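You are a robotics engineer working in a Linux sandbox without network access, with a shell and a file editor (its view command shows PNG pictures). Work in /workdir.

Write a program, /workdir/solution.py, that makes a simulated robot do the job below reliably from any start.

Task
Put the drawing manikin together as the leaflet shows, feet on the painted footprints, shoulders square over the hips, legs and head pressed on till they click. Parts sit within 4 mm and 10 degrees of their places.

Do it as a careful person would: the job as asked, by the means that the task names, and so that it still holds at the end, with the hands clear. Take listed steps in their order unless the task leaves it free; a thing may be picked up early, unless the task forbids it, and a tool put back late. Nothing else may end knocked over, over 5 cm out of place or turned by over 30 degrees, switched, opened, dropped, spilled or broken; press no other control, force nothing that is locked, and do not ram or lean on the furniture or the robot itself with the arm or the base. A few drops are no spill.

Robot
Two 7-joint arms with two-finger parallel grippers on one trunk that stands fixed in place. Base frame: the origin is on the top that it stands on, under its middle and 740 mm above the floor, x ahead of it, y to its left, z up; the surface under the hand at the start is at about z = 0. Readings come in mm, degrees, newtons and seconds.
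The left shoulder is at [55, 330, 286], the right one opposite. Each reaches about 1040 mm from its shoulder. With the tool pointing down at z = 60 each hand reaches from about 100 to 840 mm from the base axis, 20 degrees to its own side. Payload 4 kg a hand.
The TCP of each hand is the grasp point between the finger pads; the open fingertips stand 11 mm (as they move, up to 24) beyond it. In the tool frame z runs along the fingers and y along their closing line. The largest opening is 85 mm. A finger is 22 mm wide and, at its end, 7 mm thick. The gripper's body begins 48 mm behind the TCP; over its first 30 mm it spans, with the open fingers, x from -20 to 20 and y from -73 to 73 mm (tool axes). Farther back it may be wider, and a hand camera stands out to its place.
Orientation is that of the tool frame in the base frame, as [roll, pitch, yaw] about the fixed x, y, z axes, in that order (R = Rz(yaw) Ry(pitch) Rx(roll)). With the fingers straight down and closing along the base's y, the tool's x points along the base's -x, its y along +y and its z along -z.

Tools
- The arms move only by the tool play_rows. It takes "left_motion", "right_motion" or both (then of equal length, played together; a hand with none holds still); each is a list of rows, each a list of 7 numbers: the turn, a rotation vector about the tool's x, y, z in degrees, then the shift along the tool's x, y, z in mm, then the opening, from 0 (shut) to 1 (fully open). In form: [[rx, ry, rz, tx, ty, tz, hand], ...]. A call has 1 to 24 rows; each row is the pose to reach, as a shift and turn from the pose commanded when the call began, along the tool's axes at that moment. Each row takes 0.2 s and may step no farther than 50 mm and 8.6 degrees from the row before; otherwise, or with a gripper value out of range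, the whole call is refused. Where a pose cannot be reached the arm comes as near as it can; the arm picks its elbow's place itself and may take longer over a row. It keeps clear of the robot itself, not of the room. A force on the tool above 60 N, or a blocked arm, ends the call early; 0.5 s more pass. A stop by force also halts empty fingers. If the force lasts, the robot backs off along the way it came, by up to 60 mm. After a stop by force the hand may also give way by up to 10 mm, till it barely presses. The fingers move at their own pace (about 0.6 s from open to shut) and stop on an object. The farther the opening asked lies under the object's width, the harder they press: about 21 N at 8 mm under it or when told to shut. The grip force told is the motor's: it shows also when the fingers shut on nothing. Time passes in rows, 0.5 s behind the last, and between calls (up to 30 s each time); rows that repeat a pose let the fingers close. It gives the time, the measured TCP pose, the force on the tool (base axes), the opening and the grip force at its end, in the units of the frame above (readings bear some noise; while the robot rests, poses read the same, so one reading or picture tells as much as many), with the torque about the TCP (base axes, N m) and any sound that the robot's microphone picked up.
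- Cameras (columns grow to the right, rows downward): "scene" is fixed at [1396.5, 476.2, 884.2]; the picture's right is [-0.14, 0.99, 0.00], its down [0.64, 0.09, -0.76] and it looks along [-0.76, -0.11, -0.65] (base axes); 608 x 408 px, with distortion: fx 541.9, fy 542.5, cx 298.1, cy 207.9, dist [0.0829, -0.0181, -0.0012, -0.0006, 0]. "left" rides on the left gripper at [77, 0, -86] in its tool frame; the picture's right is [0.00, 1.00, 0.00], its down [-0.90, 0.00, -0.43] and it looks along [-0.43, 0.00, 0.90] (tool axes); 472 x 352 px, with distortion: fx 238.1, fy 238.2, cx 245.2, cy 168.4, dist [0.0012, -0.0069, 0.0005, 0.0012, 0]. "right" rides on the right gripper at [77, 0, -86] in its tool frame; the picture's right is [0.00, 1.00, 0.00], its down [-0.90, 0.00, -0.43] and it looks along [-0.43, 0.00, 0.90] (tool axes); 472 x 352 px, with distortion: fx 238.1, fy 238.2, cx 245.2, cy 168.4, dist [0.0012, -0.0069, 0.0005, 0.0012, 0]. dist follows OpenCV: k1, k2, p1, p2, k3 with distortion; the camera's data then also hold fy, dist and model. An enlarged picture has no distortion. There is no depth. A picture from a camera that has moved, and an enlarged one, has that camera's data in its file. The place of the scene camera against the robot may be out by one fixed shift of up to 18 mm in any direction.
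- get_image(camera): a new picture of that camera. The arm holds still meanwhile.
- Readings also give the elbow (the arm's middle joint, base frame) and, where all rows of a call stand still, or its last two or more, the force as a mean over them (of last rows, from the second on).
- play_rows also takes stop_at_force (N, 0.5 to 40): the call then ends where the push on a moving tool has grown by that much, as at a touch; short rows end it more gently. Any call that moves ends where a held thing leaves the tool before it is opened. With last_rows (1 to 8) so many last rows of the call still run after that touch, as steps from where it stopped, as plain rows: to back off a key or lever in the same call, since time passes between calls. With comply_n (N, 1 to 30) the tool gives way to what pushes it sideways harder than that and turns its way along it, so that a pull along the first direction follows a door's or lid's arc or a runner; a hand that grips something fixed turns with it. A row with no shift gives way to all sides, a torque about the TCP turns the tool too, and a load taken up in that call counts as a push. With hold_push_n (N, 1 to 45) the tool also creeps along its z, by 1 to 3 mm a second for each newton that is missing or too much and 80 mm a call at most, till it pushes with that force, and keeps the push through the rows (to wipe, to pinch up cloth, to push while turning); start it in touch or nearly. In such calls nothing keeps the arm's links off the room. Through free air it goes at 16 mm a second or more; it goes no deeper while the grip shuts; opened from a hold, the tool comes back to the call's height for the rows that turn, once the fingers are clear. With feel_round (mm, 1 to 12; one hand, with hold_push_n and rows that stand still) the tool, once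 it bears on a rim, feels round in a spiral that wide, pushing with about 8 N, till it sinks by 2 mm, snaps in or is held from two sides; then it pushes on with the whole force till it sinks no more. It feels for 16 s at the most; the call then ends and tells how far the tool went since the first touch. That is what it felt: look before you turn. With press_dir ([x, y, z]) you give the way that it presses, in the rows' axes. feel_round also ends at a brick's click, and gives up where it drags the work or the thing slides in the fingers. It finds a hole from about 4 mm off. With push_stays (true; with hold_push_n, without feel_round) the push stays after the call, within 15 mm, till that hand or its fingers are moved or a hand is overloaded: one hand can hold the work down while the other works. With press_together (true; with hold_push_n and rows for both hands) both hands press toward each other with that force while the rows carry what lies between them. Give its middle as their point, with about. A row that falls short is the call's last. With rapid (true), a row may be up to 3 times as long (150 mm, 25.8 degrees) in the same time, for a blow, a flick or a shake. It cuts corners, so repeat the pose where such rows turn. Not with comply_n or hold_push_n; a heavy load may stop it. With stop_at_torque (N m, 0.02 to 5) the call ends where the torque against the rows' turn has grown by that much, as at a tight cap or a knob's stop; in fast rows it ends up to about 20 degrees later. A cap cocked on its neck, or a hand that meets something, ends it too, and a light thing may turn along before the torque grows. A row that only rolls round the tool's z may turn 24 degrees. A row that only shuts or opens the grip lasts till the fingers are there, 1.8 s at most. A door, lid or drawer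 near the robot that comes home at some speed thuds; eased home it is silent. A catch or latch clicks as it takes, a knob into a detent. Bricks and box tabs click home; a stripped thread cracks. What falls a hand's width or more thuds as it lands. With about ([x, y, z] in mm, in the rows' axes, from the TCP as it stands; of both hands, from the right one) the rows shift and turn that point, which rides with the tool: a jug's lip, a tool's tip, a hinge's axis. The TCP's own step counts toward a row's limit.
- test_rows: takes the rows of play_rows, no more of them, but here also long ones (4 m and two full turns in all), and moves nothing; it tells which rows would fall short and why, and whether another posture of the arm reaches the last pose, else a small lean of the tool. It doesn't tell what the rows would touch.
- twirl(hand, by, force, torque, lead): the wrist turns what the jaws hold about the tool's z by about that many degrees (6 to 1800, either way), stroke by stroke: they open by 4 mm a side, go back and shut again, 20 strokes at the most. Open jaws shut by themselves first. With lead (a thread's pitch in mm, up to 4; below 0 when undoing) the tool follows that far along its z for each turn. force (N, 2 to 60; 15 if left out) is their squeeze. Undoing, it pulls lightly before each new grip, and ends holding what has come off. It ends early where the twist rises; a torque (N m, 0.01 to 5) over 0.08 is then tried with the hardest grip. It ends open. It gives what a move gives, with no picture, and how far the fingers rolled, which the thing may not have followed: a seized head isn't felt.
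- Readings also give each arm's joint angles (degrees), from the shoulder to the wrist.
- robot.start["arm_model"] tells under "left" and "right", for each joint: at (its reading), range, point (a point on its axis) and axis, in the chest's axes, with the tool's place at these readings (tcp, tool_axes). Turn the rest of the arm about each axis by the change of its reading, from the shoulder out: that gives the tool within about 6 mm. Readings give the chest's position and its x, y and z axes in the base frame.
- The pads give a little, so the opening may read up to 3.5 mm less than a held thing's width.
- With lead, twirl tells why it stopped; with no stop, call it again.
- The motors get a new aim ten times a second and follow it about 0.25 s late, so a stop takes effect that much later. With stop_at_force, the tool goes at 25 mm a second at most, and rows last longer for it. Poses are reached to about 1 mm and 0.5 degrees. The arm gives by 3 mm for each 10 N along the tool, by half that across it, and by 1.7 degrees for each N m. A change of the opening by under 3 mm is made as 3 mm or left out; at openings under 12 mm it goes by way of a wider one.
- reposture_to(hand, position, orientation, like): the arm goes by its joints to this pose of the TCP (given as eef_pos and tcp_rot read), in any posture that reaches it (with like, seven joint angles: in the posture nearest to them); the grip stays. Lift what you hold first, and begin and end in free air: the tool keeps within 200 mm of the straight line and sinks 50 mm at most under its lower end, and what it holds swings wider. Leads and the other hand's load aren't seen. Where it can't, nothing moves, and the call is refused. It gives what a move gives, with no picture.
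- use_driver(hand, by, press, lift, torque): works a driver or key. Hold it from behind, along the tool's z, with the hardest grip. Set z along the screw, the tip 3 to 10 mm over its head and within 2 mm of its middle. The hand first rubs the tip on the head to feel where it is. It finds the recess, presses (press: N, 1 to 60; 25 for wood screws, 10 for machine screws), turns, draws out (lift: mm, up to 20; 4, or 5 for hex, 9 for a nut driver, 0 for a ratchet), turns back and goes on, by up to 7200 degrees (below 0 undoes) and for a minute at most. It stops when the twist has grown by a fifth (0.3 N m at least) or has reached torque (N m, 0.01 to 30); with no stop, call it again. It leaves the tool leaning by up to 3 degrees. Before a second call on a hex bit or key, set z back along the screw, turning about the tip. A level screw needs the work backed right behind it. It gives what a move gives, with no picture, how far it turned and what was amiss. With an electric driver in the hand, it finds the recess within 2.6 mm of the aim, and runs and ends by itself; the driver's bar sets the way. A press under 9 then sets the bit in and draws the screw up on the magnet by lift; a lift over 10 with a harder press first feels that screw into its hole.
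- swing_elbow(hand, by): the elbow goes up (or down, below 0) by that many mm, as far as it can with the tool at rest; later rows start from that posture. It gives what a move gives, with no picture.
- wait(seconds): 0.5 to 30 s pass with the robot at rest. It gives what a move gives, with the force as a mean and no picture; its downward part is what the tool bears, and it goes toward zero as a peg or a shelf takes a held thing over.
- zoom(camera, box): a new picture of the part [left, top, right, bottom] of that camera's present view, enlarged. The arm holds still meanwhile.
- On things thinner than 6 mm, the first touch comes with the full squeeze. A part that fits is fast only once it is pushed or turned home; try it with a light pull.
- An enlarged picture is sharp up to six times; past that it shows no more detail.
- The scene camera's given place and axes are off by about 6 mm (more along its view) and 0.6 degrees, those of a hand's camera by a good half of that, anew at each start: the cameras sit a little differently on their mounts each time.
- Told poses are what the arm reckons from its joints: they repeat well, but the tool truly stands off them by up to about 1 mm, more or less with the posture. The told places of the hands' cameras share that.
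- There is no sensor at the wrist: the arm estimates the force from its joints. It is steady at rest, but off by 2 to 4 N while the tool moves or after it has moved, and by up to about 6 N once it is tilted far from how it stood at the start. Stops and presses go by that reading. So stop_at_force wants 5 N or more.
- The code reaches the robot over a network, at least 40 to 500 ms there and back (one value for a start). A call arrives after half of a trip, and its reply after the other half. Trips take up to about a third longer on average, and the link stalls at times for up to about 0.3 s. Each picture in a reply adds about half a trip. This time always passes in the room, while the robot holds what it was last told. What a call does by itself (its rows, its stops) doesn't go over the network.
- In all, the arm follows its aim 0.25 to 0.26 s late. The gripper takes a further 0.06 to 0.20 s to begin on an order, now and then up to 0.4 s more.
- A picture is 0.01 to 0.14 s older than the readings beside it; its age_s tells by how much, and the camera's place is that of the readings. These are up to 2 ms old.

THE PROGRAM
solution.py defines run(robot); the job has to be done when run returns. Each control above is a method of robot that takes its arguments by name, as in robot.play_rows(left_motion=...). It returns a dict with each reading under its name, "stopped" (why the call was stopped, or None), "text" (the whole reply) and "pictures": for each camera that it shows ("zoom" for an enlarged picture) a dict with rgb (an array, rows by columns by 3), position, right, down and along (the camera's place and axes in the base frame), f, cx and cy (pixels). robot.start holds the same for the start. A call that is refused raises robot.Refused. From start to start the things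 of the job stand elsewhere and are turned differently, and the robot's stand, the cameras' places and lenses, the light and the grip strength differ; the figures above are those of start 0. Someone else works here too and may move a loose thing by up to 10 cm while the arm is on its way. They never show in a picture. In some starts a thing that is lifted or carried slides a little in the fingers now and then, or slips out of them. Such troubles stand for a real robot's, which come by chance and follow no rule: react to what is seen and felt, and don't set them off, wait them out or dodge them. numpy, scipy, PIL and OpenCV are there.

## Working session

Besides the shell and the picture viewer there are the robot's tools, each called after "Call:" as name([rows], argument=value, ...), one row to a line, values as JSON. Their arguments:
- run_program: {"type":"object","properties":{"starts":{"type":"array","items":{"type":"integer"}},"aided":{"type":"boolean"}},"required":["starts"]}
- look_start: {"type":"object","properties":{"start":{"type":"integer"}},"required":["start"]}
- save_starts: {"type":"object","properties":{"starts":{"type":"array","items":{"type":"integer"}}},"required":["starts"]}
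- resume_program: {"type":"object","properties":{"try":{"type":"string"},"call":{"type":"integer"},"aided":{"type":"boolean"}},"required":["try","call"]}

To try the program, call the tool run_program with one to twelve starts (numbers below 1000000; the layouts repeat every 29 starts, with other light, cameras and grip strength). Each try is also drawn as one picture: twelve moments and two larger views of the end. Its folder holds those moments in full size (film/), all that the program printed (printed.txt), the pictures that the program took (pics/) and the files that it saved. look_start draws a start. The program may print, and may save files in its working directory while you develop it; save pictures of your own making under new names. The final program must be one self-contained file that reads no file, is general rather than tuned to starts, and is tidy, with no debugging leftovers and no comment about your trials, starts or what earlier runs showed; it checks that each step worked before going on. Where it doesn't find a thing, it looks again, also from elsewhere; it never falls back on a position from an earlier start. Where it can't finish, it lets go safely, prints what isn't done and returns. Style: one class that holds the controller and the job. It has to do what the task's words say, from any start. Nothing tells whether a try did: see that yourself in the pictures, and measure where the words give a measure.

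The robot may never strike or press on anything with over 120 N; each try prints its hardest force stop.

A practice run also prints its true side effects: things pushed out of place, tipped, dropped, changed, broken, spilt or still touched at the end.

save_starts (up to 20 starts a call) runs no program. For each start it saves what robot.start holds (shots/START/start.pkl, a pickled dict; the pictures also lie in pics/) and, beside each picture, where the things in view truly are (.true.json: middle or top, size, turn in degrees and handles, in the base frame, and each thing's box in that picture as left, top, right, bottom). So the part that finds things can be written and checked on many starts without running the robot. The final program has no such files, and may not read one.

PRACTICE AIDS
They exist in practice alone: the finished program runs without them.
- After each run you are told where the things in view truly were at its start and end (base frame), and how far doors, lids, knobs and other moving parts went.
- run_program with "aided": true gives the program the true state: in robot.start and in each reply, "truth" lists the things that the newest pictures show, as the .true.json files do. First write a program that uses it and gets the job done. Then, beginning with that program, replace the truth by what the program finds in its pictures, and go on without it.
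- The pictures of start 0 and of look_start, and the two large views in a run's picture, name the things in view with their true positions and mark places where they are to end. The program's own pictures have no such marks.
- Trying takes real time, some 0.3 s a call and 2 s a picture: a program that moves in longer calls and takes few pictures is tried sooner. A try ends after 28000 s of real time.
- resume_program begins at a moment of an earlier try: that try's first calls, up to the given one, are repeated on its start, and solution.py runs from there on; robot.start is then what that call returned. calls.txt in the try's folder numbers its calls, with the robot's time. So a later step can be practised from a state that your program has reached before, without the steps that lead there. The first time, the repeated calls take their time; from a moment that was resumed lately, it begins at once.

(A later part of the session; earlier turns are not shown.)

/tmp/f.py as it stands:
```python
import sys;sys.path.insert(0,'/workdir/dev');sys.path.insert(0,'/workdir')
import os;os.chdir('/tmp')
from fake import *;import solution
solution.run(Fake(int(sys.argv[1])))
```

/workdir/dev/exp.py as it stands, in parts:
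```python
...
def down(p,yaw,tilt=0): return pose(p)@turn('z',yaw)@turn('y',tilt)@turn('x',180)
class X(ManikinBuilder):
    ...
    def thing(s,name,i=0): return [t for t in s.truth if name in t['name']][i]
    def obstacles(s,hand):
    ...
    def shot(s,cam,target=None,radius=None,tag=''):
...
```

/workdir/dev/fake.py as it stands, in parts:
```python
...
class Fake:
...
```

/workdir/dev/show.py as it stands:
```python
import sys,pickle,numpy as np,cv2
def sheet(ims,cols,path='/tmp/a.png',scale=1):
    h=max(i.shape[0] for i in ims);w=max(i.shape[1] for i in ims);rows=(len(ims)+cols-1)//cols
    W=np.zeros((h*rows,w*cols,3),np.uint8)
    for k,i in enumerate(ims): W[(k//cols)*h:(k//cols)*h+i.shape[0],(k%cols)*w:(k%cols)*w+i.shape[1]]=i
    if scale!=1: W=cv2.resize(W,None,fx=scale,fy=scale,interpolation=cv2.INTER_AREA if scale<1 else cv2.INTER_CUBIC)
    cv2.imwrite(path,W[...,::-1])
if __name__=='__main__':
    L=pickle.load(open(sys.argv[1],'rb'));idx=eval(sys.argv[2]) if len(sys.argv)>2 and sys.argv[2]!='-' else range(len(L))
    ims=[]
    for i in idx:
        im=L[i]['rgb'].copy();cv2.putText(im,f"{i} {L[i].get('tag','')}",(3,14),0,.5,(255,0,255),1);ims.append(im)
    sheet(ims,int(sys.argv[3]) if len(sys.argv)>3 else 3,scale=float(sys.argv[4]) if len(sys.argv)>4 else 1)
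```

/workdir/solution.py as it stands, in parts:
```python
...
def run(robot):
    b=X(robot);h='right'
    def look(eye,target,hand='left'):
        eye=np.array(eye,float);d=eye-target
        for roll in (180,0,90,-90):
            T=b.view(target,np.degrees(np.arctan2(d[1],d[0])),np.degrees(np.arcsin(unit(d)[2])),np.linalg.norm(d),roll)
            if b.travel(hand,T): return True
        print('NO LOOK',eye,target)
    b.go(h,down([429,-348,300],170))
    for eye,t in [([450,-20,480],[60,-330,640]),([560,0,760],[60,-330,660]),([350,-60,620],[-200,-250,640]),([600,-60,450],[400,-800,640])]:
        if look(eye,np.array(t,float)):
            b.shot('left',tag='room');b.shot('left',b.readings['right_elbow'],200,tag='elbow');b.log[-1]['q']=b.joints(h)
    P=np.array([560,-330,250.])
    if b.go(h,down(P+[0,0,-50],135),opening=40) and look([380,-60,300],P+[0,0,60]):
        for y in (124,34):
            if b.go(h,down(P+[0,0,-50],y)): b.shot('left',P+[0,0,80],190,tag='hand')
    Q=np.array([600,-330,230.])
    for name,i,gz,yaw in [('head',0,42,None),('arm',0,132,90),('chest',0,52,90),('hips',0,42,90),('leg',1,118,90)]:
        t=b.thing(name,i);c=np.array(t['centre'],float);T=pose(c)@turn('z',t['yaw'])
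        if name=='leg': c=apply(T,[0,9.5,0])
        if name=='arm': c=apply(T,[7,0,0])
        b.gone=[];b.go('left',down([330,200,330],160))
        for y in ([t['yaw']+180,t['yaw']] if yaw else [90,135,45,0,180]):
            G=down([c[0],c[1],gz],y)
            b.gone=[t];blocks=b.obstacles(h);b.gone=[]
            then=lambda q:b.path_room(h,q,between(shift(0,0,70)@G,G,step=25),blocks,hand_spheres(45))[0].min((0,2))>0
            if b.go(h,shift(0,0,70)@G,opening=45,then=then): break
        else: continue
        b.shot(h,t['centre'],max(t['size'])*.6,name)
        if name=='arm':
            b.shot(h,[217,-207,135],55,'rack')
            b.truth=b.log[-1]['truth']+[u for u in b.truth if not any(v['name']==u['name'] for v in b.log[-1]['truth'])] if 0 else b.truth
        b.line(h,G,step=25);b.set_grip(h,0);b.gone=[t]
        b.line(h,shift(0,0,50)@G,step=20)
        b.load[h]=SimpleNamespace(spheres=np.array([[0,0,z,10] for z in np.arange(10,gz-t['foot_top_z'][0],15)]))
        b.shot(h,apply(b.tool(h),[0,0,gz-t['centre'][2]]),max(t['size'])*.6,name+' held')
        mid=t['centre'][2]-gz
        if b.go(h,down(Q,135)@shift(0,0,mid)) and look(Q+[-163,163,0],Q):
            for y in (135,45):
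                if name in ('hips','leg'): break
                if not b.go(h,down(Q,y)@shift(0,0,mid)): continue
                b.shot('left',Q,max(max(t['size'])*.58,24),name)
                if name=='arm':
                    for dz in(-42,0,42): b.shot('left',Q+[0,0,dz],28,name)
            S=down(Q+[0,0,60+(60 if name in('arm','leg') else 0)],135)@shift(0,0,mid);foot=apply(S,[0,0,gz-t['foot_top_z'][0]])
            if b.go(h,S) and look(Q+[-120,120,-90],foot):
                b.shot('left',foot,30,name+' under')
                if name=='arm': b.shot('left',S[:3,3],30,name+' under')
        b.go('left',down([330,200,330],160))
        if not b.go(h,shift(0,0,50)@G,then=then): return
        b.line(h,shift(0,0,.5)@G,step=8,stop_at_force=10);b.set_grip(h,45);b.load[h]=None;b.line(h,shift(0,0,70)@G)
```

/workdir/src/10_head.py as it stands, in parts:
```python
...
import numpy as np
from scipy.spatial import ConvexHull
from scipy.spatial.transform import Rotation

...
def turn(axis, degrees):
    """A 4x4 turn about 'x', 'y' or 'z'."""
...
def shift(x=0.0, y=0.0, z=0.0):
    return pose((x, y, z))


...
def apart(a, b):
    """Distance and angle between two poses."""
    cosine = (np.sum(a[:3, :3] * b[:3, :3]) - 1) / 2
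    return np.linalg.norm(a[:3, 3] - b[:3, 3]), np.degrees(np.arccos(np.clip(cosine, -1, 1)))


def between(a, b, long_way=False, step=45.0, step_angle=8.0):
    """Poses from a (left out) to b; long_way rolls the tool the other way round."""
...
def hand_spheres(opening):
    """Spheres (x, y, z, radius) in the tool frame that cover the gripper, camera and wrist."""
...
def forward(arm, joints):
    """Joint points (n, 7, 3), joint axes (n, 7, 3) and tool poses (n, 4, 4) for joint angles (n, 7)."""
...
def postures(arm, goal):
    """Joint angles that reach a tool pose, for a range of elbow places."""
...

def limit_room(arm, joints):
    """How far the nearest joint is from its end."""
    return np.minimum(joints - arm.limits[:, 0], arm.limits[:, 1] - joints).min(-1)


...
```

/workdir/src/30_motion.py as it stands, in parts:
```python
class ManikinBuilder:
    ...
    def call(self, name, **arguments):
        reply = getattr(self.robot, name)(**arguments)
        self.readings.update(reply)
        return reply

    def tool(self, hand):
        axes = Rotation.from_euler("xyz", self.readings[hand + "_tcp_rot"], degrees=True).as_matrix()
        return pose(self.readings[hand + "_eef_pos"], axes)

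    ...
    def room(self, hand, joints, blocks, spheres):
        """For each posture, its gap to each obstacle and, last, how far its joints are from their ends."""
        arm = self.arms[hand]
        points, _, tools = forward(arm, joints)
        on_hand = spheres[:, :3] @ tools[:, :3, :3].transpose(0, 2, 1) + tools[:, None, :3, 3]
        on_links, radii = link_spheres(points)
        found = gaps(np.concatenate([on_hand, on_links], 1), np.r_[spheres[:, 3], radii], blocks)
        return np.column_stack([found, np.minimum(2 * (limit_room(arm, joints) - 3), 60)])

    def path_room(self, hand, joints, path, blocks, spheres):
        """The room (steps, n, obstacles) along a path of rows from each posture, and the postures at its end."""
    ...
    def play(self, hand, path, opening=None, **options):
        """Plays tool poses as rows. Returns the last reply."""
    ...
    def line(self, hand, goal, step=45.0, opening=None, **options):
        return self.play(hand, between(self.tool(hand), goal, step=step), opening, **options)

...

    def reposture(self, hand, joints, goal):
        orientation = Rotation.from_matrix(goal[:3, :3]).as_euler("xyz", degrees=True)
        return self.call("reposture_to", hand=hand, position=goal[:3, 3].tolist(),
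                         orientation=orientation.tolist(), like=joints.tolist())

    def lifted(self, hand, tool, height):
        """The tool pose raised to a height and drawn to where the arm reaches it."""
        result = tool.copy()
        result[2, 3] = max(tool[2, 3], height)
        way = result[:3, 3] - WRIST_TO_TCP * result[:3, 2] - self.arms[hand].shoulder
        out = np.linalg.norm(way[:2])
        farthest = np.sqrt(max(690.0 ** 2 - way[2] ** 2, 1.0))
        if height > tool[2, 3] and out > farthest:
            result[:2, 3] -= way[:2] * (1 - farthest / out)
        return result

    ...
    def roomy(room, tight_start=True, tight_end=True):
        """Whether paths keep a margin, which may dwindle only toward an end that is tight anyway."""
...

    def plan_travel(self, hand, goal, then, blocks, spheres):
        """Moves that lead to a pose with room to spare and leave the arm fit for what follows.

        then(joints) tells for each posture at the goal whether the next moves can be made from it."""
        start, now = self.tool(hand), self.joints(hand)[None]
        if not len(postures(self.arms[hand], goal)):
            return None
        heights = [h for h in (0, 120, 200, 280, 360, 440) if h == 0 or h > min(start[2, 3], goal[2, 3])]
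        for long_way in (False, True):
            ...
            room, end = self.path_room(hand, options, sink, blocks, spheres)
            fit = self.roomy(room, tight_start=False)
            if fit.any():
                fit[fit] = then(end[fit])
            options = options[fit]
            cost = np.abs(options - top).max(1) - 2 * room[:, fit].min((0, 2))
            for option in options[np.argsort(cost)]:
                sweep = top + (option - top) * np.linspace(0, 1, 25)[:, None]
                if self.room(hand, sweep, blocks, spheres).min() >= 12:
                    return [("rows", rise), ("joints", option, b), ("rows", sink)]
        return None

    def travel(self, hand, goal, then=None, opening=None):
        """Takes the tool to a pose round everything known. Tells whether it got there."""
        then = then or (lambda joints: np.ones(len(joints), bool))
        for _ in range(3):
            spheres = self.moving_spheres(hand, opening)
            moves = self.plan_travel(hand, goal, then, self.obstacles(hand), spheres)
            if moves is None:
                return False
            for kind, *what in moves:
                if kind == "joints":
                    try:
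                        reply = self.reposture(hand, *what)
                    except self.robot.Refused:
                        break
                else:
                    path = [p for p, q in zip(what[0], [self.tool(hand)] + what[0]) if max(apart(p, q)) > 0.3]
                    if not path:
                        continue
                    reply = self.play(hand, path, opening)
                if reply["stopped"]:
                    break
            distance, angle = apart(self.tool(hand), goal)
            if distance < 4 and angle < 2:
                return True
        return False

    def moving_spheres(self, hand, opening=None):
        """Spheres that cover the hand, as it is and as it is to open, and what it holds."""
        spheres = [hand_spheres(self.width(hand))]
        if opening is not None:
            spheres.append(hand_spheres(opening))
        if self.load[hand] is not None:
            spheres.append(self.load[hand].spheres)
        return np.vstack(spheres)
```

```bash
cd /workdir; python3 - <<'E'
p='src/30_motion.py';s=open(p).read()
s=s.replace('''                if self.room(hand, sweep, blocks, spheres).min() >= 12:
''','''                if self.plain_sweep(hand, sweep) and self.room(hand, sweep, blocks, spheres).min() >= 12:
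''')
s=s.replace('''    def plan_travel(''','''    def plain_sweep(self, hand, sweep):
        """Whether the tool keeps near enough to the straight line for the arm to sweep its joints evenly."""
        places = forward(self.arms[hand], sweep)[2][:, :3, 3]
        straight = np.linspace(places[0], places[-1], len(places))
        return (np.linalg.norm(places - straight, axis=1).max() < 170
                and places[:, 2].min() > straight[:, 2].min() - 35)

    def plan_travel(''')
open(p,'w').write(s)
s=open('solution.py').read()
s=s.replace("Q+[-163,163,0]","Q+[-190,190,0]").replace("Q+[-120,120,-90]","Q+[-150,150,-70]").replace("[560,0,760]","[430,60,770]").replace("('leg',1,118,90)","('leg',0,118,90)").replace("Q=np.array([600,-330,230.])","Q=np.array([600,-350,230.])")
s=s.replace("[7,0,0])","[-7,0,0])").replace("for y in ([t['yaw']+180,t['yaw']] if","for y in ([t['yaw']+180,t['yaw']] if")
s=s.replace("            b.truth=b.log[-1]['truth']+[u for u in b.truth if not any(v['name']==u['name'] for v in b.log[-1]['truth'])] if 0 else b.truth\n","")
open('solution.py','w').write(s)
E
for k in 8 18 11; do echo == $k; python3 /tmp/f.py $k | grep -v "^play\|like" | cut -c1-150; python3 - <<'E'
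import pickle;print([p['tag'] for p in pickle.load(open('/tmp/log.pkl','rb'))])
E
done;  python3 -c "
import json
for t in json.load(open('shots/6/pics/000_scene.true.json'))['things']: print(t)" | grep arm
```

```text
== 8
repo r 0 [ 428.9 -348.2  300. ] q [-128  -35  -86   96  -35   87 -145] F [0. 0. 0.] w 85.1 0.0 3.9 ['']
repo l 0 [375.3 -79.5 545. ] q [   0   61  -86   48  -18   93 -105] F [0. 0. 0.] w 85.1 0.0 19.0 ['']
NO LOOK [350. -60. 620.] [-200. -250.  640.]
repo r 0 [ 559.9 -330.2  200. ] q [-159  -36 -139   84  -24   69  158] F [0. 0. 0.] w 85.1 0.0 50.2 ['']
repo l 0 [330.1 199.9 330. ] q [ -38   40 -112  102 -143  -95  -57] F [0. 0. 0.] w 85.0 0.0 64.3 ['']
TRAVEL FAILED right [ 234.1 -224.1  202. ]
TRAVEL FAILED right [ 234.1 -224.1  202. ]
repo r 0 [317.  -86.1 122. ] q [-103  -30 -128  118  -32   47 -104] F [0. 0. 0.] w 45.0 0.0 110.2 ['']
repo r 0 [ 599.9 -350.2  235. ] q [-165  -39 -142   71  -23   78  156] F [0. 0. 0.] w 0.0 0.0 130.1 ['']
TRAVEL FAILED left [330. 200. 330.]
TRAVEL FAILED right [317. -86. 102.]
['room', 'elbow', 'room', 'elbow', 'room', 'elbow', 'hand', 'hand', 'head', 'head held', 'head', 'head', 'head under', 'chest', 'chest held', 'chest', 'chest', 'chest under']
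== 18
repo l 0 [375.3 -79.5 545. ] q [   0   57  -74   48  -29   96 -100] F [0. 0. 0.] w 85.1 0.1 16.6 ['']
repo r 0 [ 559.9 -330.2  200. ] q [-158  -36 -139   84  -24   69  158] F [0. 0. 0.] w 85.0 0.0 50.2 ['']
repo l 0 [330.1 199.9 330. ] q [ -43   33 -107  102 -149  -89  -47] F [0. 0. 0.] w 85.0 0.1 63.8 ['']
repo r 0 [192.  -83.1 112. ] q [ -93  -19 -143  132  -20   34   55] F [0. 0. 0.] w 85.0 0.0 68.0 ['']
repo r 0 [ 599.9 -350.2  244. ] q [-158  -42 -126   70  -33   83  163] F [0. 0. 0.] w 0.0 0.0 78.8 ['']
TRAVEL FAILED left [330. 200. 330.]
TRAVEL FAILED right [192. -83.  92.]
['room', 'elbow', 'room', 'elbow', 'room', 'elbow', 'room', 'elbow', 'hand', 'hand', 'head', 'head held', 'head', 'head', 'head under']
== 11
repo l 0 [375.3 -79.5 545. ] q [   0   61  -86   48  -18   93 -105] F [0. 0. 0.] w 85.0 0.0 16.6 ['']
NO LOOK [350. -60. 620.] [-200. -250.  640.]
repo r 0 [ 559.9 -330.2  200. ] q [-158  -36 -139   84  -24   69  158] F [0. 0. 0.] w 85.0 0.1 47.2 ['']
repo l 0 [330.1 199.9 330. ] q [ -38   40 -112  102 -143  -95  -57] F [0. 0. 0.] w 85.0 0.0 61.3 ['']
TRAVEL FAILED right [ 284. -271.  112.]
TRAVEL FAILED right [ 284. -271.  112.]
TRAVEL FAILED right [ 284. -271.  112.]
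TRAVEL FAILED right [ 284. -271.  112.]
TRAVEL FAILED right [ 284. -271.  112.]
TRAVEL FAILED right [ 234.1 -224.1  202. ]
TRAVEL FAILED right [ 234.1 -224.1  202. ]
TRAVEL FAILED left [330. 200. 330.]
TRAVEL FAILED right [ 436. -150.  102.]
['room', 'elbow', 'room', 'elbow', 'room', 'elbow', 'hand', 'hand', 'chest', 'chest held', 'chest', 'chest', 'chest under']
{'name': 'manikin arm', 'centre': [239.0, -229.0, 81.0], 'size': [32.0, 19.0, 118.0], 'yaw': -45.0, 'tilt': 3, 'foot_top_z': [22.0, 141.0], 'box': [388, 152, 411, 182]}
{'name': 'manikin arm', 'centre': [195.0, -185.0, 81.0], 'size': [32.0, 19.0, 118.0], 'yaw': 135.0, 'tilt': 3, 'foot_top_z': [22.0, 141.0], 'box': [427, 149, 450, 179]}
```

```bash
cd /workdir; python3 - <<'E'
p='src/10_head.py';s=open(p).read()
s=s.replace("from scipy.spatial import ConvexHull\n","from scipy.sparse.csgraph import dijkstra\nfrom scipy.spatial import ConvexHull\nfrom scipy.spatial.distance import cdist\n")
s=s.replace('''def limit_room(''','''def hanging_postures(arm, count, rng):
    """Random postures with the tool pointing straight down."""
    joints = np.zeros((count, 7))
    joints[:, :4] = rng.uniform((-170, -55, -150, 60), (170, 55, 150, 140), (count, 4))
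    joints[::2, 1] = rng.uniform(-32, -20, len(joints[::2]))
    joints[:, 6] = rng.uniform(-150, 150, count)
    lower = forward(arm, joints)[2][:, :3, :3] @ turn("z", 0)[:3, :3]
    hinge = forward(arm, joints)[1][:, 3] * arm.signs[3]
    along = lower[:, :, 2]
    joints[:, 4] = np.degrees(np.arctan2(-hinge[:, 2], -np.cross(hinge, along)[:, 2])) * arm.signs[4]
    joints[:, 5] = np.degrees(np.arccos(-along[:, 2])) * arm.signs[5]
    return joints[limit_room(arm, joints) > 5]


def limit_room(''').replace('''    lower = forward(arm, joints)[2][:, :3, :3] @ turn("z", 0)[:3, :3]
    hinge = forward(arm, joints)[1][:, 3] * arm.signs[3]
    along = lower[:, :, 2]
''','''    _, axes, tools = forward(arm, joints)
    hinge, along = axes[:, 3] * arm.signs[3], tools[:, :3, 2]
''')
open(p,'w').write(s)
p='src/30_motion.py';s=open(p).read()
a=s.index('    def plain_sweep(');b=s.index("    def travel(")
s=s[:a]+'''    def can_sweep(self, hand, a, b, blocks, spheres):
        """Whether the joints can turn evenly from one posture to another, the tool near its straight line."""
        sweep = np.linspace(a, b, int(np.abs(b - a).max() / 4) + 3)
        places = forward(self.arms[hand], sweep)[2][:, :3, 3]
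        straight = np.linspace(places[0], places[-1], len(places))
        return (np.linalg.norm(places - straight, axis=1).max() < 150
                and places[:, 2].min() > straight[:, 2].min() - 30
                and self.room(hand, sweep, blocks, spheres).min() >= 12)

    def find_detour(self, hand, start, goals, blocks, spheres):
        """Postures that lead from one to any of some others, by way of a roadmap of random ones."""
        nodes = hanging_postures(self.arms[hand], 9000, np.random.default_rng(1))
        nodes = nodes[self.room(hand, nodes, blocks, spheres).min(1) >= 16][:900]
        nodes = np.vstack([start, goals, nodes])
        weighted = nodes * (1, 2, 0.7, 1, 0.4, 0.5, 0.25)
        lengths = cdist(weighted, weighted)
        cost = np.where(lengths < np.sort(lengths, 1)[:, [min(30, len(nodes) - 1)]], lengths + 15, 0)
        cost, sound = np.maximum(cost, cost.T), set()
        for _ in range(150):
            total, before = dijkstra(cost, indices=0, return_predecessors=True)
            route = [1 + int(np.argmin(total[1:len(goals) + 1]))]
            if not np.isfinite(total[route[0]]):
                return None
            while route[0]:
                route.insert(0, before[route[0]])
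            for i, j in set(zip(route, route[1:])) - sound:
                if self.can_sweep(hand, nodes[i], nodes[j], blocks, spheres):
                    sound.add((i, j))
                else:
                    cost[i, j] = cost[j, i] = 0
            if sound.issuperset(zip(route, route[1:])):
                return self.straighten(hand, nodes[route], blocks, spheres)
        return None

    def straighten(self, hand, route, blocks, spheres):
        """A route of postures without needless stops or wrist turns; its start is left out."""
        even = route.copy()
        even[:, 6] = np.linspace(route[0, 6], route[-1, 6], len(route))
        if all(self.can_sweep(hand, a, b, blocks, spheres) for a, b in zip(even, even[1:])):
            route = even
        kept = [0]
        while kept[-1] < len(route) - 1:
            kept.append(next(j for j in range(len(route) - 1, kept[-1], -1) if j == kept[-1] + 1
                             or self.can_sweep(hand, route[kept[-1]], route[j], blocks, spheres)))
        return list(route[kept[1:]])

    def plan_travel(self, hand, goal, then, blocks, spheres, detours):
        """A way to a pose, as rows, postures and rows again, that leaves the arm fit for what follows.

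        then(joints) tells for each posture at the goal whether the next moves can be made from it."""
        start, now = self.tool(hand), self.joints(hand)[None]
        ends = postures(self.arms[hand], goal)
        if not len(ends) or not then(ends).any() or self.room(hand, ends, blocks, spheres).min(1).max() < 1:
            return None
        heights = [h for h in (0, 120, 200, 280, 360, 440) if h == 0 or h > min(start[2, 3], goal[2, 3])]
        tops = [(self.lifted(hand, start, h), self.lifted(hand, goal, h)) for h in heights]
        for long_way in (False, True):
            for a, b in tops:
                path = between(start, a, step=30) + between(a, b, long_way) + between(b, goal, step=30)
                room, end = self.path_room(hand, now, path, blocks, spheres)
                if self.roomy(room)[0] and then(end)[0]:
                    return path, [], []
        open_ways = []
        for a, b in tops:
            rise, sink = between(start, a, step=30), between(b, goal, step=30)
            room, top = self.path_room(hand, now, rise, blocks, spheres)
            options = postures(self.arms[hand], b)
            if not self.roomy(room)[0] or room[-1].min() < 12 or not len(options):
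                continue
            room, end = self.path_room(hand, options, sink, blocks, spheres)
            fit = self.roomy(room, tight_start=False)
            if fit.any():
                fit[fit] = then(end[fit])
            options = options[fit]
            cost = np.abs(options - top).max(1) - 2 * room[0, fit].min(1)
            for option in options[np.argsort(cost)]:
                if self.can_sweep(hand, top[0], option, blocks, spheres):
                    return rise, [option], sink
            if len(options):
                open_ways.append((abs(b[2, 3] - 300), rise, top, options, sink))
        for _, rise, top, options, sink in sorted(open_ways, key=lambda way: way[0])[:2 * detours]:
            route = self.find_detour(hand, top, options, blocks, spheres)
            if route:
                return rise, route, sink
        return None

    def travel(self, hand, goal, then=None, opening=None, detours=True):
        """Takes the tool to a pose round everything known. Tells whether it got there."""
        then = then or (lambda joints: np.ones(len(joints), bool))
        for _ in range(4):
            spheres = self.moving_spheres(hand, opening)
            way = self.plan_travel(hand, goal, then, self.obstacles(hand), spheres, detours)
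            if way is None:
                return False
            first, route, last = way
            if (self.follow(hand, first, opening) and all(self.reposture(hand, joints) for joints in route)
                    and self.follow(hand, last, opening)):
                return True
        return False

    def follow(self, hand, path, opening):
        """Plays a path, if it moves at all. Tells whether the tool is at its end."""
        path = [p for p, q in zip(path, [self.tool(hand)] + path) if max(apart(p, q)) > 0.5]
        if not path and opening not in (None, self.opening[hand]):
            path = [self.tool(hand)]
        if not path:
            return True
        reply = self.play(hand, path, opening)
        distance, angle = apart(self.tool(hand), path[-1])
        return not reply["stopped"] and distance < 4 and angle < 2

    def reposture(self, hand, joints):
        """Turns the joints to a posture. Tells whether they got there."""
        goal = forward(self.arms[hand], joints[None])[2][0]
        orientation = Rotation.from_matrix(goal[:3, :3]).as_euler("xyz", degrees=True)
        try:
            reply = self.call("reposture_to", hand=hand, position=goal[:3, 3].tolist(),
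                              orientation=orientation.tolist(), like=joints.tolist())
        except self.robot.Refused:
            return False
        return not reply["stopped"] and np.abs(self.joints(hand) - joints).max() < 5

'''+s[s.index("    def moving_spheres("):]
a=s.index('    def reposture(self, hand, joints, goal)');b=s.index("    def lifted(")
s=s[:a]+s[b:]
open(p,'w').write(s)
s=open('solution.py').read()
s=s.replace("[-7,0,0])","[6.5,0,0])")
s=s.replace("then=lambda q:b.path_room(h,q,between(shift(0,0,70)@G,G,step=25),blocks,hand_spheres(45))[0].min((0,2))>0","then=lambda q:b.path_room(h,q,between(shift(0,0,70)@G,G,step=25),blocks,hand_spheres(45))[0].min((0,2))>0\n            q=postures(b.arms[h],shift(0,0,70)@G);r=b.path_room(h,q,between(shift(0,0,70)@G,G,step=25),blocks,hand_spheres(45))[0].min(0);print(name,y,r[np.argmax(r.min(1))].round() if len(q) else None)")
s=s.replace("('leg',0,118,90)]","('leg',0,118,90)][:5]")
open('solution.py','w').write(s)
E
for k in 18; do echo == $k; time python3 /tmp/f.py $k | grep -v "^play\|like" | cut -c1-150; python3 - <<'E'
import pickle;print([p['tag'] for p in pickle.load(open('/tmp/log.pkl','rb'))])
E
done
```

```text
== 18
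repo l 0 [375.3 -79.5 545. ] q [  2  53 -61  49 -39  99 -95] F [0. 0. 0.] w 85.1 0.1 16.3 ['']
repo r 0 [ 559.9 -330.2  200. ] q [-158  -36 -139   84  -24   69  158] F [0. 0. 0.] w 40.0 0.0 50.9 ['']
repo l 0 [330.1 199.9 330. ] q [ -38   40 -112  102 -143  -95  -57] F [0. 0. 0.] w 85.0 0.1 65.2 ['']
head 90 [60. 60. 60. 60. 60. 60. 60. 60. 20. 10. 60. 60. 60. 60. 60. 60. 59. 15. 60. 60. 60. 60. 60. 11.]
repo r 0 [192.  -83.1 112. ] q [ -93  -19 -143  132  -20   34   55] F [0. 0. 0.] w 45.0 0.0 70.4 ['']
repo r 0 [ 599.9 -350.2  244. ] q [-158  -42 -126   70  -33   83  163] F [0. 0. 0.] w 0.0 0.0 81.2 ['']
repo r 0 [192.  -83.1  92. ] q [ -97  -22 -147  133  -24   30   59] F [0. 0. 0.] w 0.0 0.0 104.8 ['']
arm 135.0 [60. 52. 60. 60. 60. 60. 60. 60. 60. 60. 60. 10. 60. 60. 60. 60. 43. 60. 60. 60. 60. 60. 60.  3.]
TRAVEL FAILED right [ 243.6 -233.6  202. ]
arm -45.0 [60. 51. 60. 60. 60. 60. 60. 60. 60. 60. 60. 10. 60. 60. 60. 60. 43. 60. 60. 60. 60. 60. 60.  3.]
TRAVEL FAILED right [ 243.6 -233.6  202. ]
chest 148.0 [60. 60. 60. 60. 60. 60. 60. 60. 30. 20. 60. 60. 60. 60. 60. 60. 60. 60. 60. 60. 60. 60. 51. 37.]
repo r 0 [ 599.9 -350.2  235. ] q [-165  -38 -142   71  -23   78  156] F [0. 0. 0.] w 0.0 0.0 118.2 ['']
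repo l 0 [325.6 154.9  63.2] q [ 26  28  -9 129  10  24 -53] F [0. 0. 0.] w 85.0 0.1 138.7 ['']
repo l 0 [330.1 199.9 330. ] q [ -38   40 -112  102   37   95  123] F [0. 0. 0.] w 85.0 0.1 150.1 ['']
hips 52.0 [60. 60. 60. 60. 60. 60. 60. 60. 20. 10. 60. 60. 60. 60. 60. 60. 60. 60. 60. 60. 60. 60. 60. 45.]
TRAVEL FAILED right [ 567. -652.  112.]
hips -128.0 [60. 60. 60. 60. 60. 60. 60. 60. 20. 10. 60. 60. 60. 60. 60. 60. 60. 60. 60. 60. 60. 49. 60. 45.]
TRAVEL FAILED right [ 567. -652.  112.]
leg 111.0 [60. 60. 60. 60. 60. 60. 60. 60. 60. 60. 60. 60. 60. 60. 60. 60. 60. 60. 60. 60. 60. 60. 60. 44.]
TRAVEL FAILED right [ 733.9 -442.6  188. ]
leg -69.0 [60. 60. 60. 60. 60. 60. 60. 60. 60. 60. 60. 60. 60. 60. 60. 60. 60. 60. 60. 60. 60. 60. 60. 44.]
TRAVEL FAILED right [ 733.9 -442.6  188. ]
['room', 'elbow', 'room', 'elbow', 'room', 'elbow', 'room', 'elbow', 'hand', 'hand', 'head', 'head held', 'head', 'head', 'head under', 'chest', 'chest held', 'chest', 'chest', 'chest under']
real	0m22.848s
user	0m21.505s
sys	0m1.180s
```

```bash
cd /workdir; sed -i 's/np.minimum(2 \* (limit_room(arm, joints) - 3), 60)/np.minimum(6 * (limit_room(arm, joints) - 1), 60)/' src/30_motion.py; sed -i "s/('leg',0,118,90)\]\[:5\]/('leg',0,118,90)][:3]/" solution.py; sed -i '/print(name,y,r/d' solution.py;  python3 /tmp/f.py 18 | grep -v "^play\|like" | cut -c1-150
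```

```text
repo l 0 [375.3 -79.5 545. ] q [  5  49 -47  49 -49 103 -91] F [0. 0. 0.] w 85.1 0.1 16.0 ['']
repo r 0 [ 559.9 -330.2  200. ] q [-158  -36 -139   84  -24   69  158] F [0. 0. 0.] w 40.0 0.0 50.6 ['']
repo l 0 [330.1 199.9 330. ] q [ 118  -18   74  105 -163  -81  -28] F [0. 0. 0.] w 85.0 0.1 64.3 ['']
repo r 0 [192.  -83.1 112. ] q [ -93  -19 -143  132  -20   34   55] F [0. 0. 0.] w 45.0 0.0 69.5 ['']
repo l 0 [ 488.2 -238.5  360. ] q [ 20  40 -63  98 -65 -44 -98] F [0. 0. 0.] w 85.0 0.1 86.3 ['']
TRAVEL FAILED left [330. 200. 330.]
TRAVEL FAILED right [192. -83.  92.]
```

```bash
cd /workdir; python3 - <<'E'
p='src/30_motion.py';s=open(p).read()
s=s.replace("and self.room(hand, sweep, blocks, spheres).min() >= 12)","and self.roomy(self.room(hand, sweep, blocks, spheres)[:, None], tight_end=False)[0])")
s=s.replace("room[-1].min() < 12 or","room[-1, 0, :-1].min() < 6 or")
s=s.replace("cost = np.abs(options - top).max(1) - 2 * room[0, fit].min(1)","cost = np.abs(options - top).max(1) - 2 * room[0, fit].min(1) + np.abs(options[:, 4])")
open(p,'w').write(s)
E
python3 /tmp/f.py 18 | grep -v "^play\|like" | cut -c1-150;python3 - <<'E'
import pickle;print([p['tag'] for p in pickle.load(open('/tmp/log.pkl','rb'))])
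E
```

```text
repo l 0 [375.3 -79.5 545. ] q [  2  53 -61  49 -39  99 -95] F [0. 0. 0.] w 85.1 0.1 16.3 ['']
repo r 0 [ 559.9 -330.2  200. ] q [-158  -36 -139   84  -24   69  158] F [0. 0. 0.] w 40.0 0.0 50.9 ['']
repo l 0 [330.1 199.9 330. ] q [ -75  -15  -81  102  -15   81 -163] F [0. 0. 0.] w 85.0 0.1 66.2 ['']
repo r 0 [192.  -83.1 112. ] q [ -93  -19 -143  132  -20   34   55] F [0. 0. 0.] w 45.0 0.0 71.4 ['']
repo l 0 [ 488.2 -238.5  262.7] q [  43   36  -21  106  -38  -33 -142] F [0. 0. 0.] w 85.0 0.1 86.4 ['']
repo l 0 [396.6 168.2  71.8] q [-11  43 -54 117  50  46 -18] F [0. 0. 0.] w 85.0 0.1 106.1 ['']
repo l 0 [330.1 199.9 330. ] q [ -38   40 -112  102   37   95  123] F [0. 0. 0.] w 85.0 0.1 115.4 ['']
TRAVEL FAILED right [ 243.6 -233.6  202. ]
TRAVEL FAILED right [ 243.6 -233.6  202. ]
repo r 0 [ 599.9 -350.2  235. ] q [-165  -38 -142   71  -23   78  156] F [0. 0. 0.] w 0.0 0.0 132.0 ['']
repo l 0 [ 512.3 -262.6  234.4] q [ 38  58 -30 107 170  74  28] F [0. 0. 0.] w 85.0 0.1 147.3 ['']
repo l 0 [173.6 179.8 312. ] q [ -18   47 -134  118   32   98   71] F [0. 0. 0.] w 85.0 0.1 156.4 ['']
repo l 0 [330.1 199.9 330. ] q [ -32   48 -118  102   42  101  114] F [0. 0. 0.] w 85.0 0.1 159.9 ['']
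['room', 'elbow', 'room', 'elbow', 'room', 'elbow', 'room', 'elbow', 'hand', 'hand', 'head', 'head held', 'head', 'head', 'head under', 'chest', 'chest held', 'chest', 'chest', 'chest under']
```

```bash
cd /workdir; cat > /tmp/t.py <<'E'
import sys;sys.path.insert(0,'/workdir/dev')
from fake import *
b=X(Fake(18));h='right'
t=b.thing('arm');b.gone=[t];blocks=b.obstacles(h)
for tilt in (0,10):
  G=down([243.6,-233.6,132],135,tilt)
  q=postures(b.arms[h],shift(0,0,70)@G)
  r,e=b.path_room(h,q,between(shift(0,0,70)@G,G,step=25),blocks,hand_spheres(45));r=r.min(0)
  for a,c,d in zip(q,e,r):
    if a[1]<0 and a[5]>0: print(a.round(),c.round(),d.argmin(),d.min().round())
E
python3 /tmp/t.py
```

```text
[-80. -42. -60. 132. -37.  76. 174.] [-89. -44. -75. 141. -48.  63. 181.] 1 -63.0
[-74. -34. -64. 132. -33.  68. 163.] [-87. -33. -83. 141. -43.  53. 170.] 1 -11.0
[-67. -26. -66. 132. -27.  62. 151.] [-88. -24. -92. 141. -35.  44. 157.] 11 9.0
[-57. -17. -66. 132. -18.  56. 137.] [ -93.  -15. -105.  141.  -24.   38.  142.] 11 -36.0
[-36.  -8. -55. 132.  -9.  53. 122.] [-27.  12. -61. 141.  19.  35.  86.] 11 -51.0
[ 28.  -6.   0. 134.   0.  52. 108.] [ 28.   5.   0. 142.  -0.  33. 108.] 11 -52.0
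[ 89. -12.  53. 135.  12.  53.  91.] [ 89.   8.  69. 144. -13.  34. 126.] 11 -52.0
[107. -20.  63. 135.  22.  57.  77.] [137. -13. 104. 144.  23.  35.  83.] 11 -41.0
[118. -28.  65. 135.  29.  61.  64.] [135. -25.  91. 144.  38.  42.  61.] 11 -16.0
[126. -37.  64. 135.  35.  68.  52.] [137. -35.  84. 144.  47.  52.  46.] 23 2.0
[133. -45.  61. 135.  40.  75.  42.] [141. -46.  77. 144.  52.  63.  34.] 23 2.0
[140. -53.  57. 135.  42.  83.  32.] [146. -56.  70. 144.  55.  74.  25.] 23 2.0
[-71. -50. -55. 134. -37.  73. 169.] [-77. -52. -69. 143. -50.  62. 175.] 1 -88.0
[-64. -42. -59. 134. -33.  65. 158.] [-74. -42. -76. 143. -45.  51. 165.] 1 -45.0
[-58. -34. -62. 134. -26.  59. 146.] [-72. -32. -83. 142. -36.  42. 151.] 23 9.0
[-50. -26. -64. 134. -18.  54. 132.] [-72. -23. -92. 142. -24.  35. 134.] 11 -11.0
[-39. -17. -63. 134.  -7.  51. 116.] [ -78.  -14. -104.  143.   -9.   31.  115.] 11 -40.0
[-17.  -9. -50. 134.   4.  50.  99.] [-11.  11. -59. 143.  34.  37.  59.] 11 -51.0
[ 43.  -6.   0. 135.  13.  51.  85.] [ 42.   5.   0. 144.  19.  32.  77.] 11 -52.0
[101. -13.  49. 136.  24.  55.  69.] [ 99.   6.  63. 145.   9.  30.  91.] 11 -52.0
[120. -20.  61. 137.  32.  61.  56.] [155. -11. 109. 146.  36.  37.  58.] 11 -44.0
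[131. -28.  63. 137.  37.  68.  45.] [150. -24.  92. 146.  48.  48.  39.] 11 -12.0
[140. -37.  62. 137.  41.  75.  34.] [152. -36.  83. 146.  54.  60.  26.] 23 -9.0
[147. -45.  60. 137.  44.  83.  25.] [156. -47.  76. 146.  56.  72.  16.] 23 -9.0
[155. -53.  56. 137.  44.  92.  16.] [161. -57.  70. 145.  56.  83.   7.] 23 -9.0
```

```bash
cd /workdir; python3 - <<'E'
s=open('solution.py').read()
s=s.replace("    Q=np.array(","""    A=np.array([217,-207,85.])
    for eye in ([400,-24,130],[330,-94,290]):
        if look(eye,A):
            b.shot('left',A,72,'rack')
            for p in ([243,-233,125],[243,-233,85],[243,-233,42]): b.shot('left',p,27,'arm')
    Q=np.array(""").replace("('arm',0,132,90),","").replace("[:3]:","[:2]:")
open('solution.py','w').write(s)
E
python3 /tmp/f.py 18 | grep -v "^play\|like" | cut -c1-150
```

```text
repo l 0 [375.3 -79.5 545. ] q [  2  53 -61  49 -39  99 -95] F [0. 0. 0.] w 85.1 0.1 16.3 ['']
repo r 0 [ 559.9 -330.2  200. ] q [-158  -36 -139   84  -24   69  158] F [0. 0. 0.] w 40.0 0.0 50.9 ['']
repo r 0 [192.  -83.1 112. ] q [ -93  -19 -143  132  -20   34   55] F [0. 0. 0.] w 45.0 0.0 75.9 ['']
repo l 0 [480.6  95.9  70.6] q [  3  48 -43  97  40  52 -36] F [0. 0. 0.] w 85.0 0.1 103.3 ['']
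repo l 0 [ 508.3 -258.6  240.6] q [  48   56  -15  108  -11  -78 -165] F [0. 0. 0.] w 85.0 0.1 112.0 ['']
repo r 0 [ 599.9 -350.2  235. ] q [-165  -38 -142   71  -23   78  156] F [0. 0. 0.] w 0.0 0.0 139.8 ['']
repo l 0 [ 512.3 -262.6  234.4] q [ 38  58 -30 107 170  74  28] F [0. 0. 0.] w 85.0 0.1 155.4 ['']
repo l 0 [173.6 179.8 312. ] q [ -18   47 -134  118   32   98   71] F [0. 0. 0.] w 85.0 0.1 164.5 ['']
repo l 0 [330.1 199.9 330. ] q [ -32   48 -118  102   42  101  114] F [0. 0. 0.] w 85.0 0.1 168.0 ['']
```

Call:
run_program(starts=[18], aided=true)

```text
start 18: the program ran to its end; ended at 114 s after 54 calls; force stops 0; side effects: manikin head is still touched; picture: runs/009_start18/film.png
truly, at the start (base frame, mm): manikin hips middle [567.0, -652.0, 41.0], turned -128.0 degrees; waist ball middle [543.0, -520.0, 20.0], turned -177.0 degrees; manikin chest middle [553.0, -252.0, 47.0], turned -32.0 degrees; manikin arm middle [239.0, -229.0, 81.0], turned -45.0 degrees; manikin arm middle [195.0, -185.0, 81.0], turned 135.0 degrees; manikin neck middle [321.0, -208.0, 16.0], turned -146.0 degrees; manikin leg middle [725.0, -446.0, 80.0], turned -69.0 degrees; manikin leg middle [484.0, -463.0, 80.0], turned 111.0 degrees; manikin head middle [192.0, -83.0, 28.0], turned 135.0 degrees; leaflet middle [258.0, -573.0, 133.0], turned 132.0 degrees; weighted plinth middle [429.0, -348.0, 26.0], turned 135.0 degrees; manikin work board middle [451.0, -327.0, 68.0], turned 135.0 degrees
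truly, at the end (base frame, mm): manikin hips middle [567.0, -652.0, 41.0], turned -128.0 degrees; waist ball middle [543.0, -520.0, 20.0], turned -177.0 degrees; manikin chest middle [553.0, -252.0, 47.0], turned -32.0 degrees; manikin arm middle [239.0, -229.0, 81.0], turned -45.0 degrees; manikin arm middle [195.0, -185.0, 81.0], turned 135.0 degrees; manikin neck middle [321.0, -208.0, 16.0], turned -146.0 degrees; manikin leg middle [725.0, -446.0, 80.0], turned -69.0 degrees; manikin leg middle [484.0, -463.0, 80.0], turned 111.0 degrees; manikin head middle [599.0, -350.0, 292.0], turned 180.0 degrees; manikin work board middle [451.0, -327.0, 68.0], turned 135.0 degrees; weighted plinth middle [429.0, -348.0, 26.0], turned 135.0 degrees; leaflet middle [258.0, -573.0, 133.0], turned 132.0 degrees
9  158] F [-1.1  0.5  0.1] w 40.3 0.0 48.0 
play l 15 [ 528.2 -154.9  450.6] q [-13  48 -72  80 -24  33  17] F [ 0.4 -1.2  2.1] w 85.1 0.0 51.8 
play l 15 [ 482.8 -152.6  391.3] q [-14  40 -74 104  26   0  79] F [ 1.7 -1.1  1.6] w 85.1 0.0 55.5 
play l 14 [ 440.3 -150.9  336.7] q [ 45  16  -3 121  18 -24 167] F [2.  0.  1.4] w 85.1 0.0 59.0 
play r 2 [ 560.  -329.4  199.5] q [-157  -37 -137   84  -26   70  148] F [1.2 1.7 1.1] w 40.3 0.0 60.1 
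play r 12 [ 560.5 -330.1  200.7] q [-148  -45 -115   83  -41   78   69] F [ 0.6 -0.4  0.2] w 40.3 0.1 63.5 
play l 11 [ 319.7 -104.   142.8] q [ 20  50 -17  93 134 -63 133] F [1.2 1.1 2.3] w 85.1 0.1 67.2 
play l 12 [ 309. -115.  163.] q [ 29  48  -2  94 122 -74  46] F [1.6 0.6 3.2] w 85.1 0.0 71.7 
play l 11 [ 299.9 -124.5  182.5] q [ 36  48   9  94 114 -83 -36] F [1.  0.5 3.1] w 85.1 0.1 74.7 
repo l 0 [329.8 200.3 329.8] q [108  24 113 105 158 -85  29] F [0.4 0.  0.5] w 85.1 0.0 81.6 
     like [108  23 113 105 158 -85  28]
play r 1 [ 560.4 -330.5  200.7] q [-148  -45 -115   83  -41   78   70] F [ 0.6 -0.5  0.4] w 45.6 0.1 83.0 
repo r 0 [191.9 -82.6 112.2] q [ -93  -19 -143  132  -20   34   55] F [2.8 0.8 0.4] w 45.6 0.1 86.4 
     like [ -93  -19 -143  132  -20   34   55]
play r 3 [191.8 -84.1  40.8] q [-105  -30 -156  137  -37   19   71] F [0.8 1.4 1.2] w 45.6 0.0 88.0 
play r 1 [192.3 -83.4  41.3] q [-105  -30 -156  136  -37   19   71] F [0.8 0.6 1.6] w 26.9 29.1 89.3 
play r 3 [192.1 -83.6  92.8] q [ -96  -22 -146  133  -24   30   59] F [ 0.5  1.  -0.9] w 26.9 28.9 90.6 
play r 12 [ 602.4 -347.9  240. ] q [-166  -39 -143   69  -23   80  156] F [-0.4  0.6  1.3] w 26.9 29.4 94.0 
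play r 1 [ 599.5 -349.8  244.5] q [-165  -38 -142   70  -22   79  156] F [1.  0.9 0.3] w 26.9 28.6 94.9 
repo l 0 [ 488.6 -238.1  262.1] q [ 70  34  18 107 168  24  -2] F [-0.1  0.3  1.3] w 85.1 0.0 101.5 
     like [ 73  35  21 107 171  23  -6]
play l 1 [ 487.7 -239.3  263.5] q [ 71  34  18 107 167  23  -2] F [ 0.5 -1.1  1.8] w 85.1 0.1 102.4 
play r 5 [ 599.7 -349.7  243.8] q [-165  -38 -143   70  -22   79  155] F [ 0.6 -0.4  1.6] w 26.9 28.1 104.1 
play r 16 [ 600.  -350.4  243.8] q [-157  -43 -124   70  -35   84   74] F [0.4 0.1 2.2] w 26.9 28.5 108.3 
play r 12 [ 600.4 -349.5  304.4] q [-165  -37 -139   62  -23   89  155] F [ 0.7  0.1 -1.6] w 26.9 28.2 111.8 
play l 4 [ 508.3 -257.5  240.8] q [ 73  56  22 109 165  71 -13] F [ 1.  -0.1  1. ] w 85.1 0.1 113.6 
TRAVEL FAILED left [330. 200. 330.]
TRAVEL FAILED right [192. -83.  92.]
```

```bash
cd /workdir; python3 dev/show.py runs/009_start18/log.pkl - 5 0.8; grep -A1 repo runs/009_start18/printed.txt | head -4 | cut -c1-120
```

```text
repo l 0 [375.2 -79.2 544.6] q [  2  52 -58  48 -41 100 -94] F [1.8 2.6 3.4] w 85.1 0.1 14.2 
     like [  2  53 -61  49 -39  99 -95]
--
repo r 0 [ 559.3 -329.9  200.4] q [-159  -36 -140   84  -24   69  157] F [0.8 0.4 0.7] w 40.3 0.1 47.1 
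```

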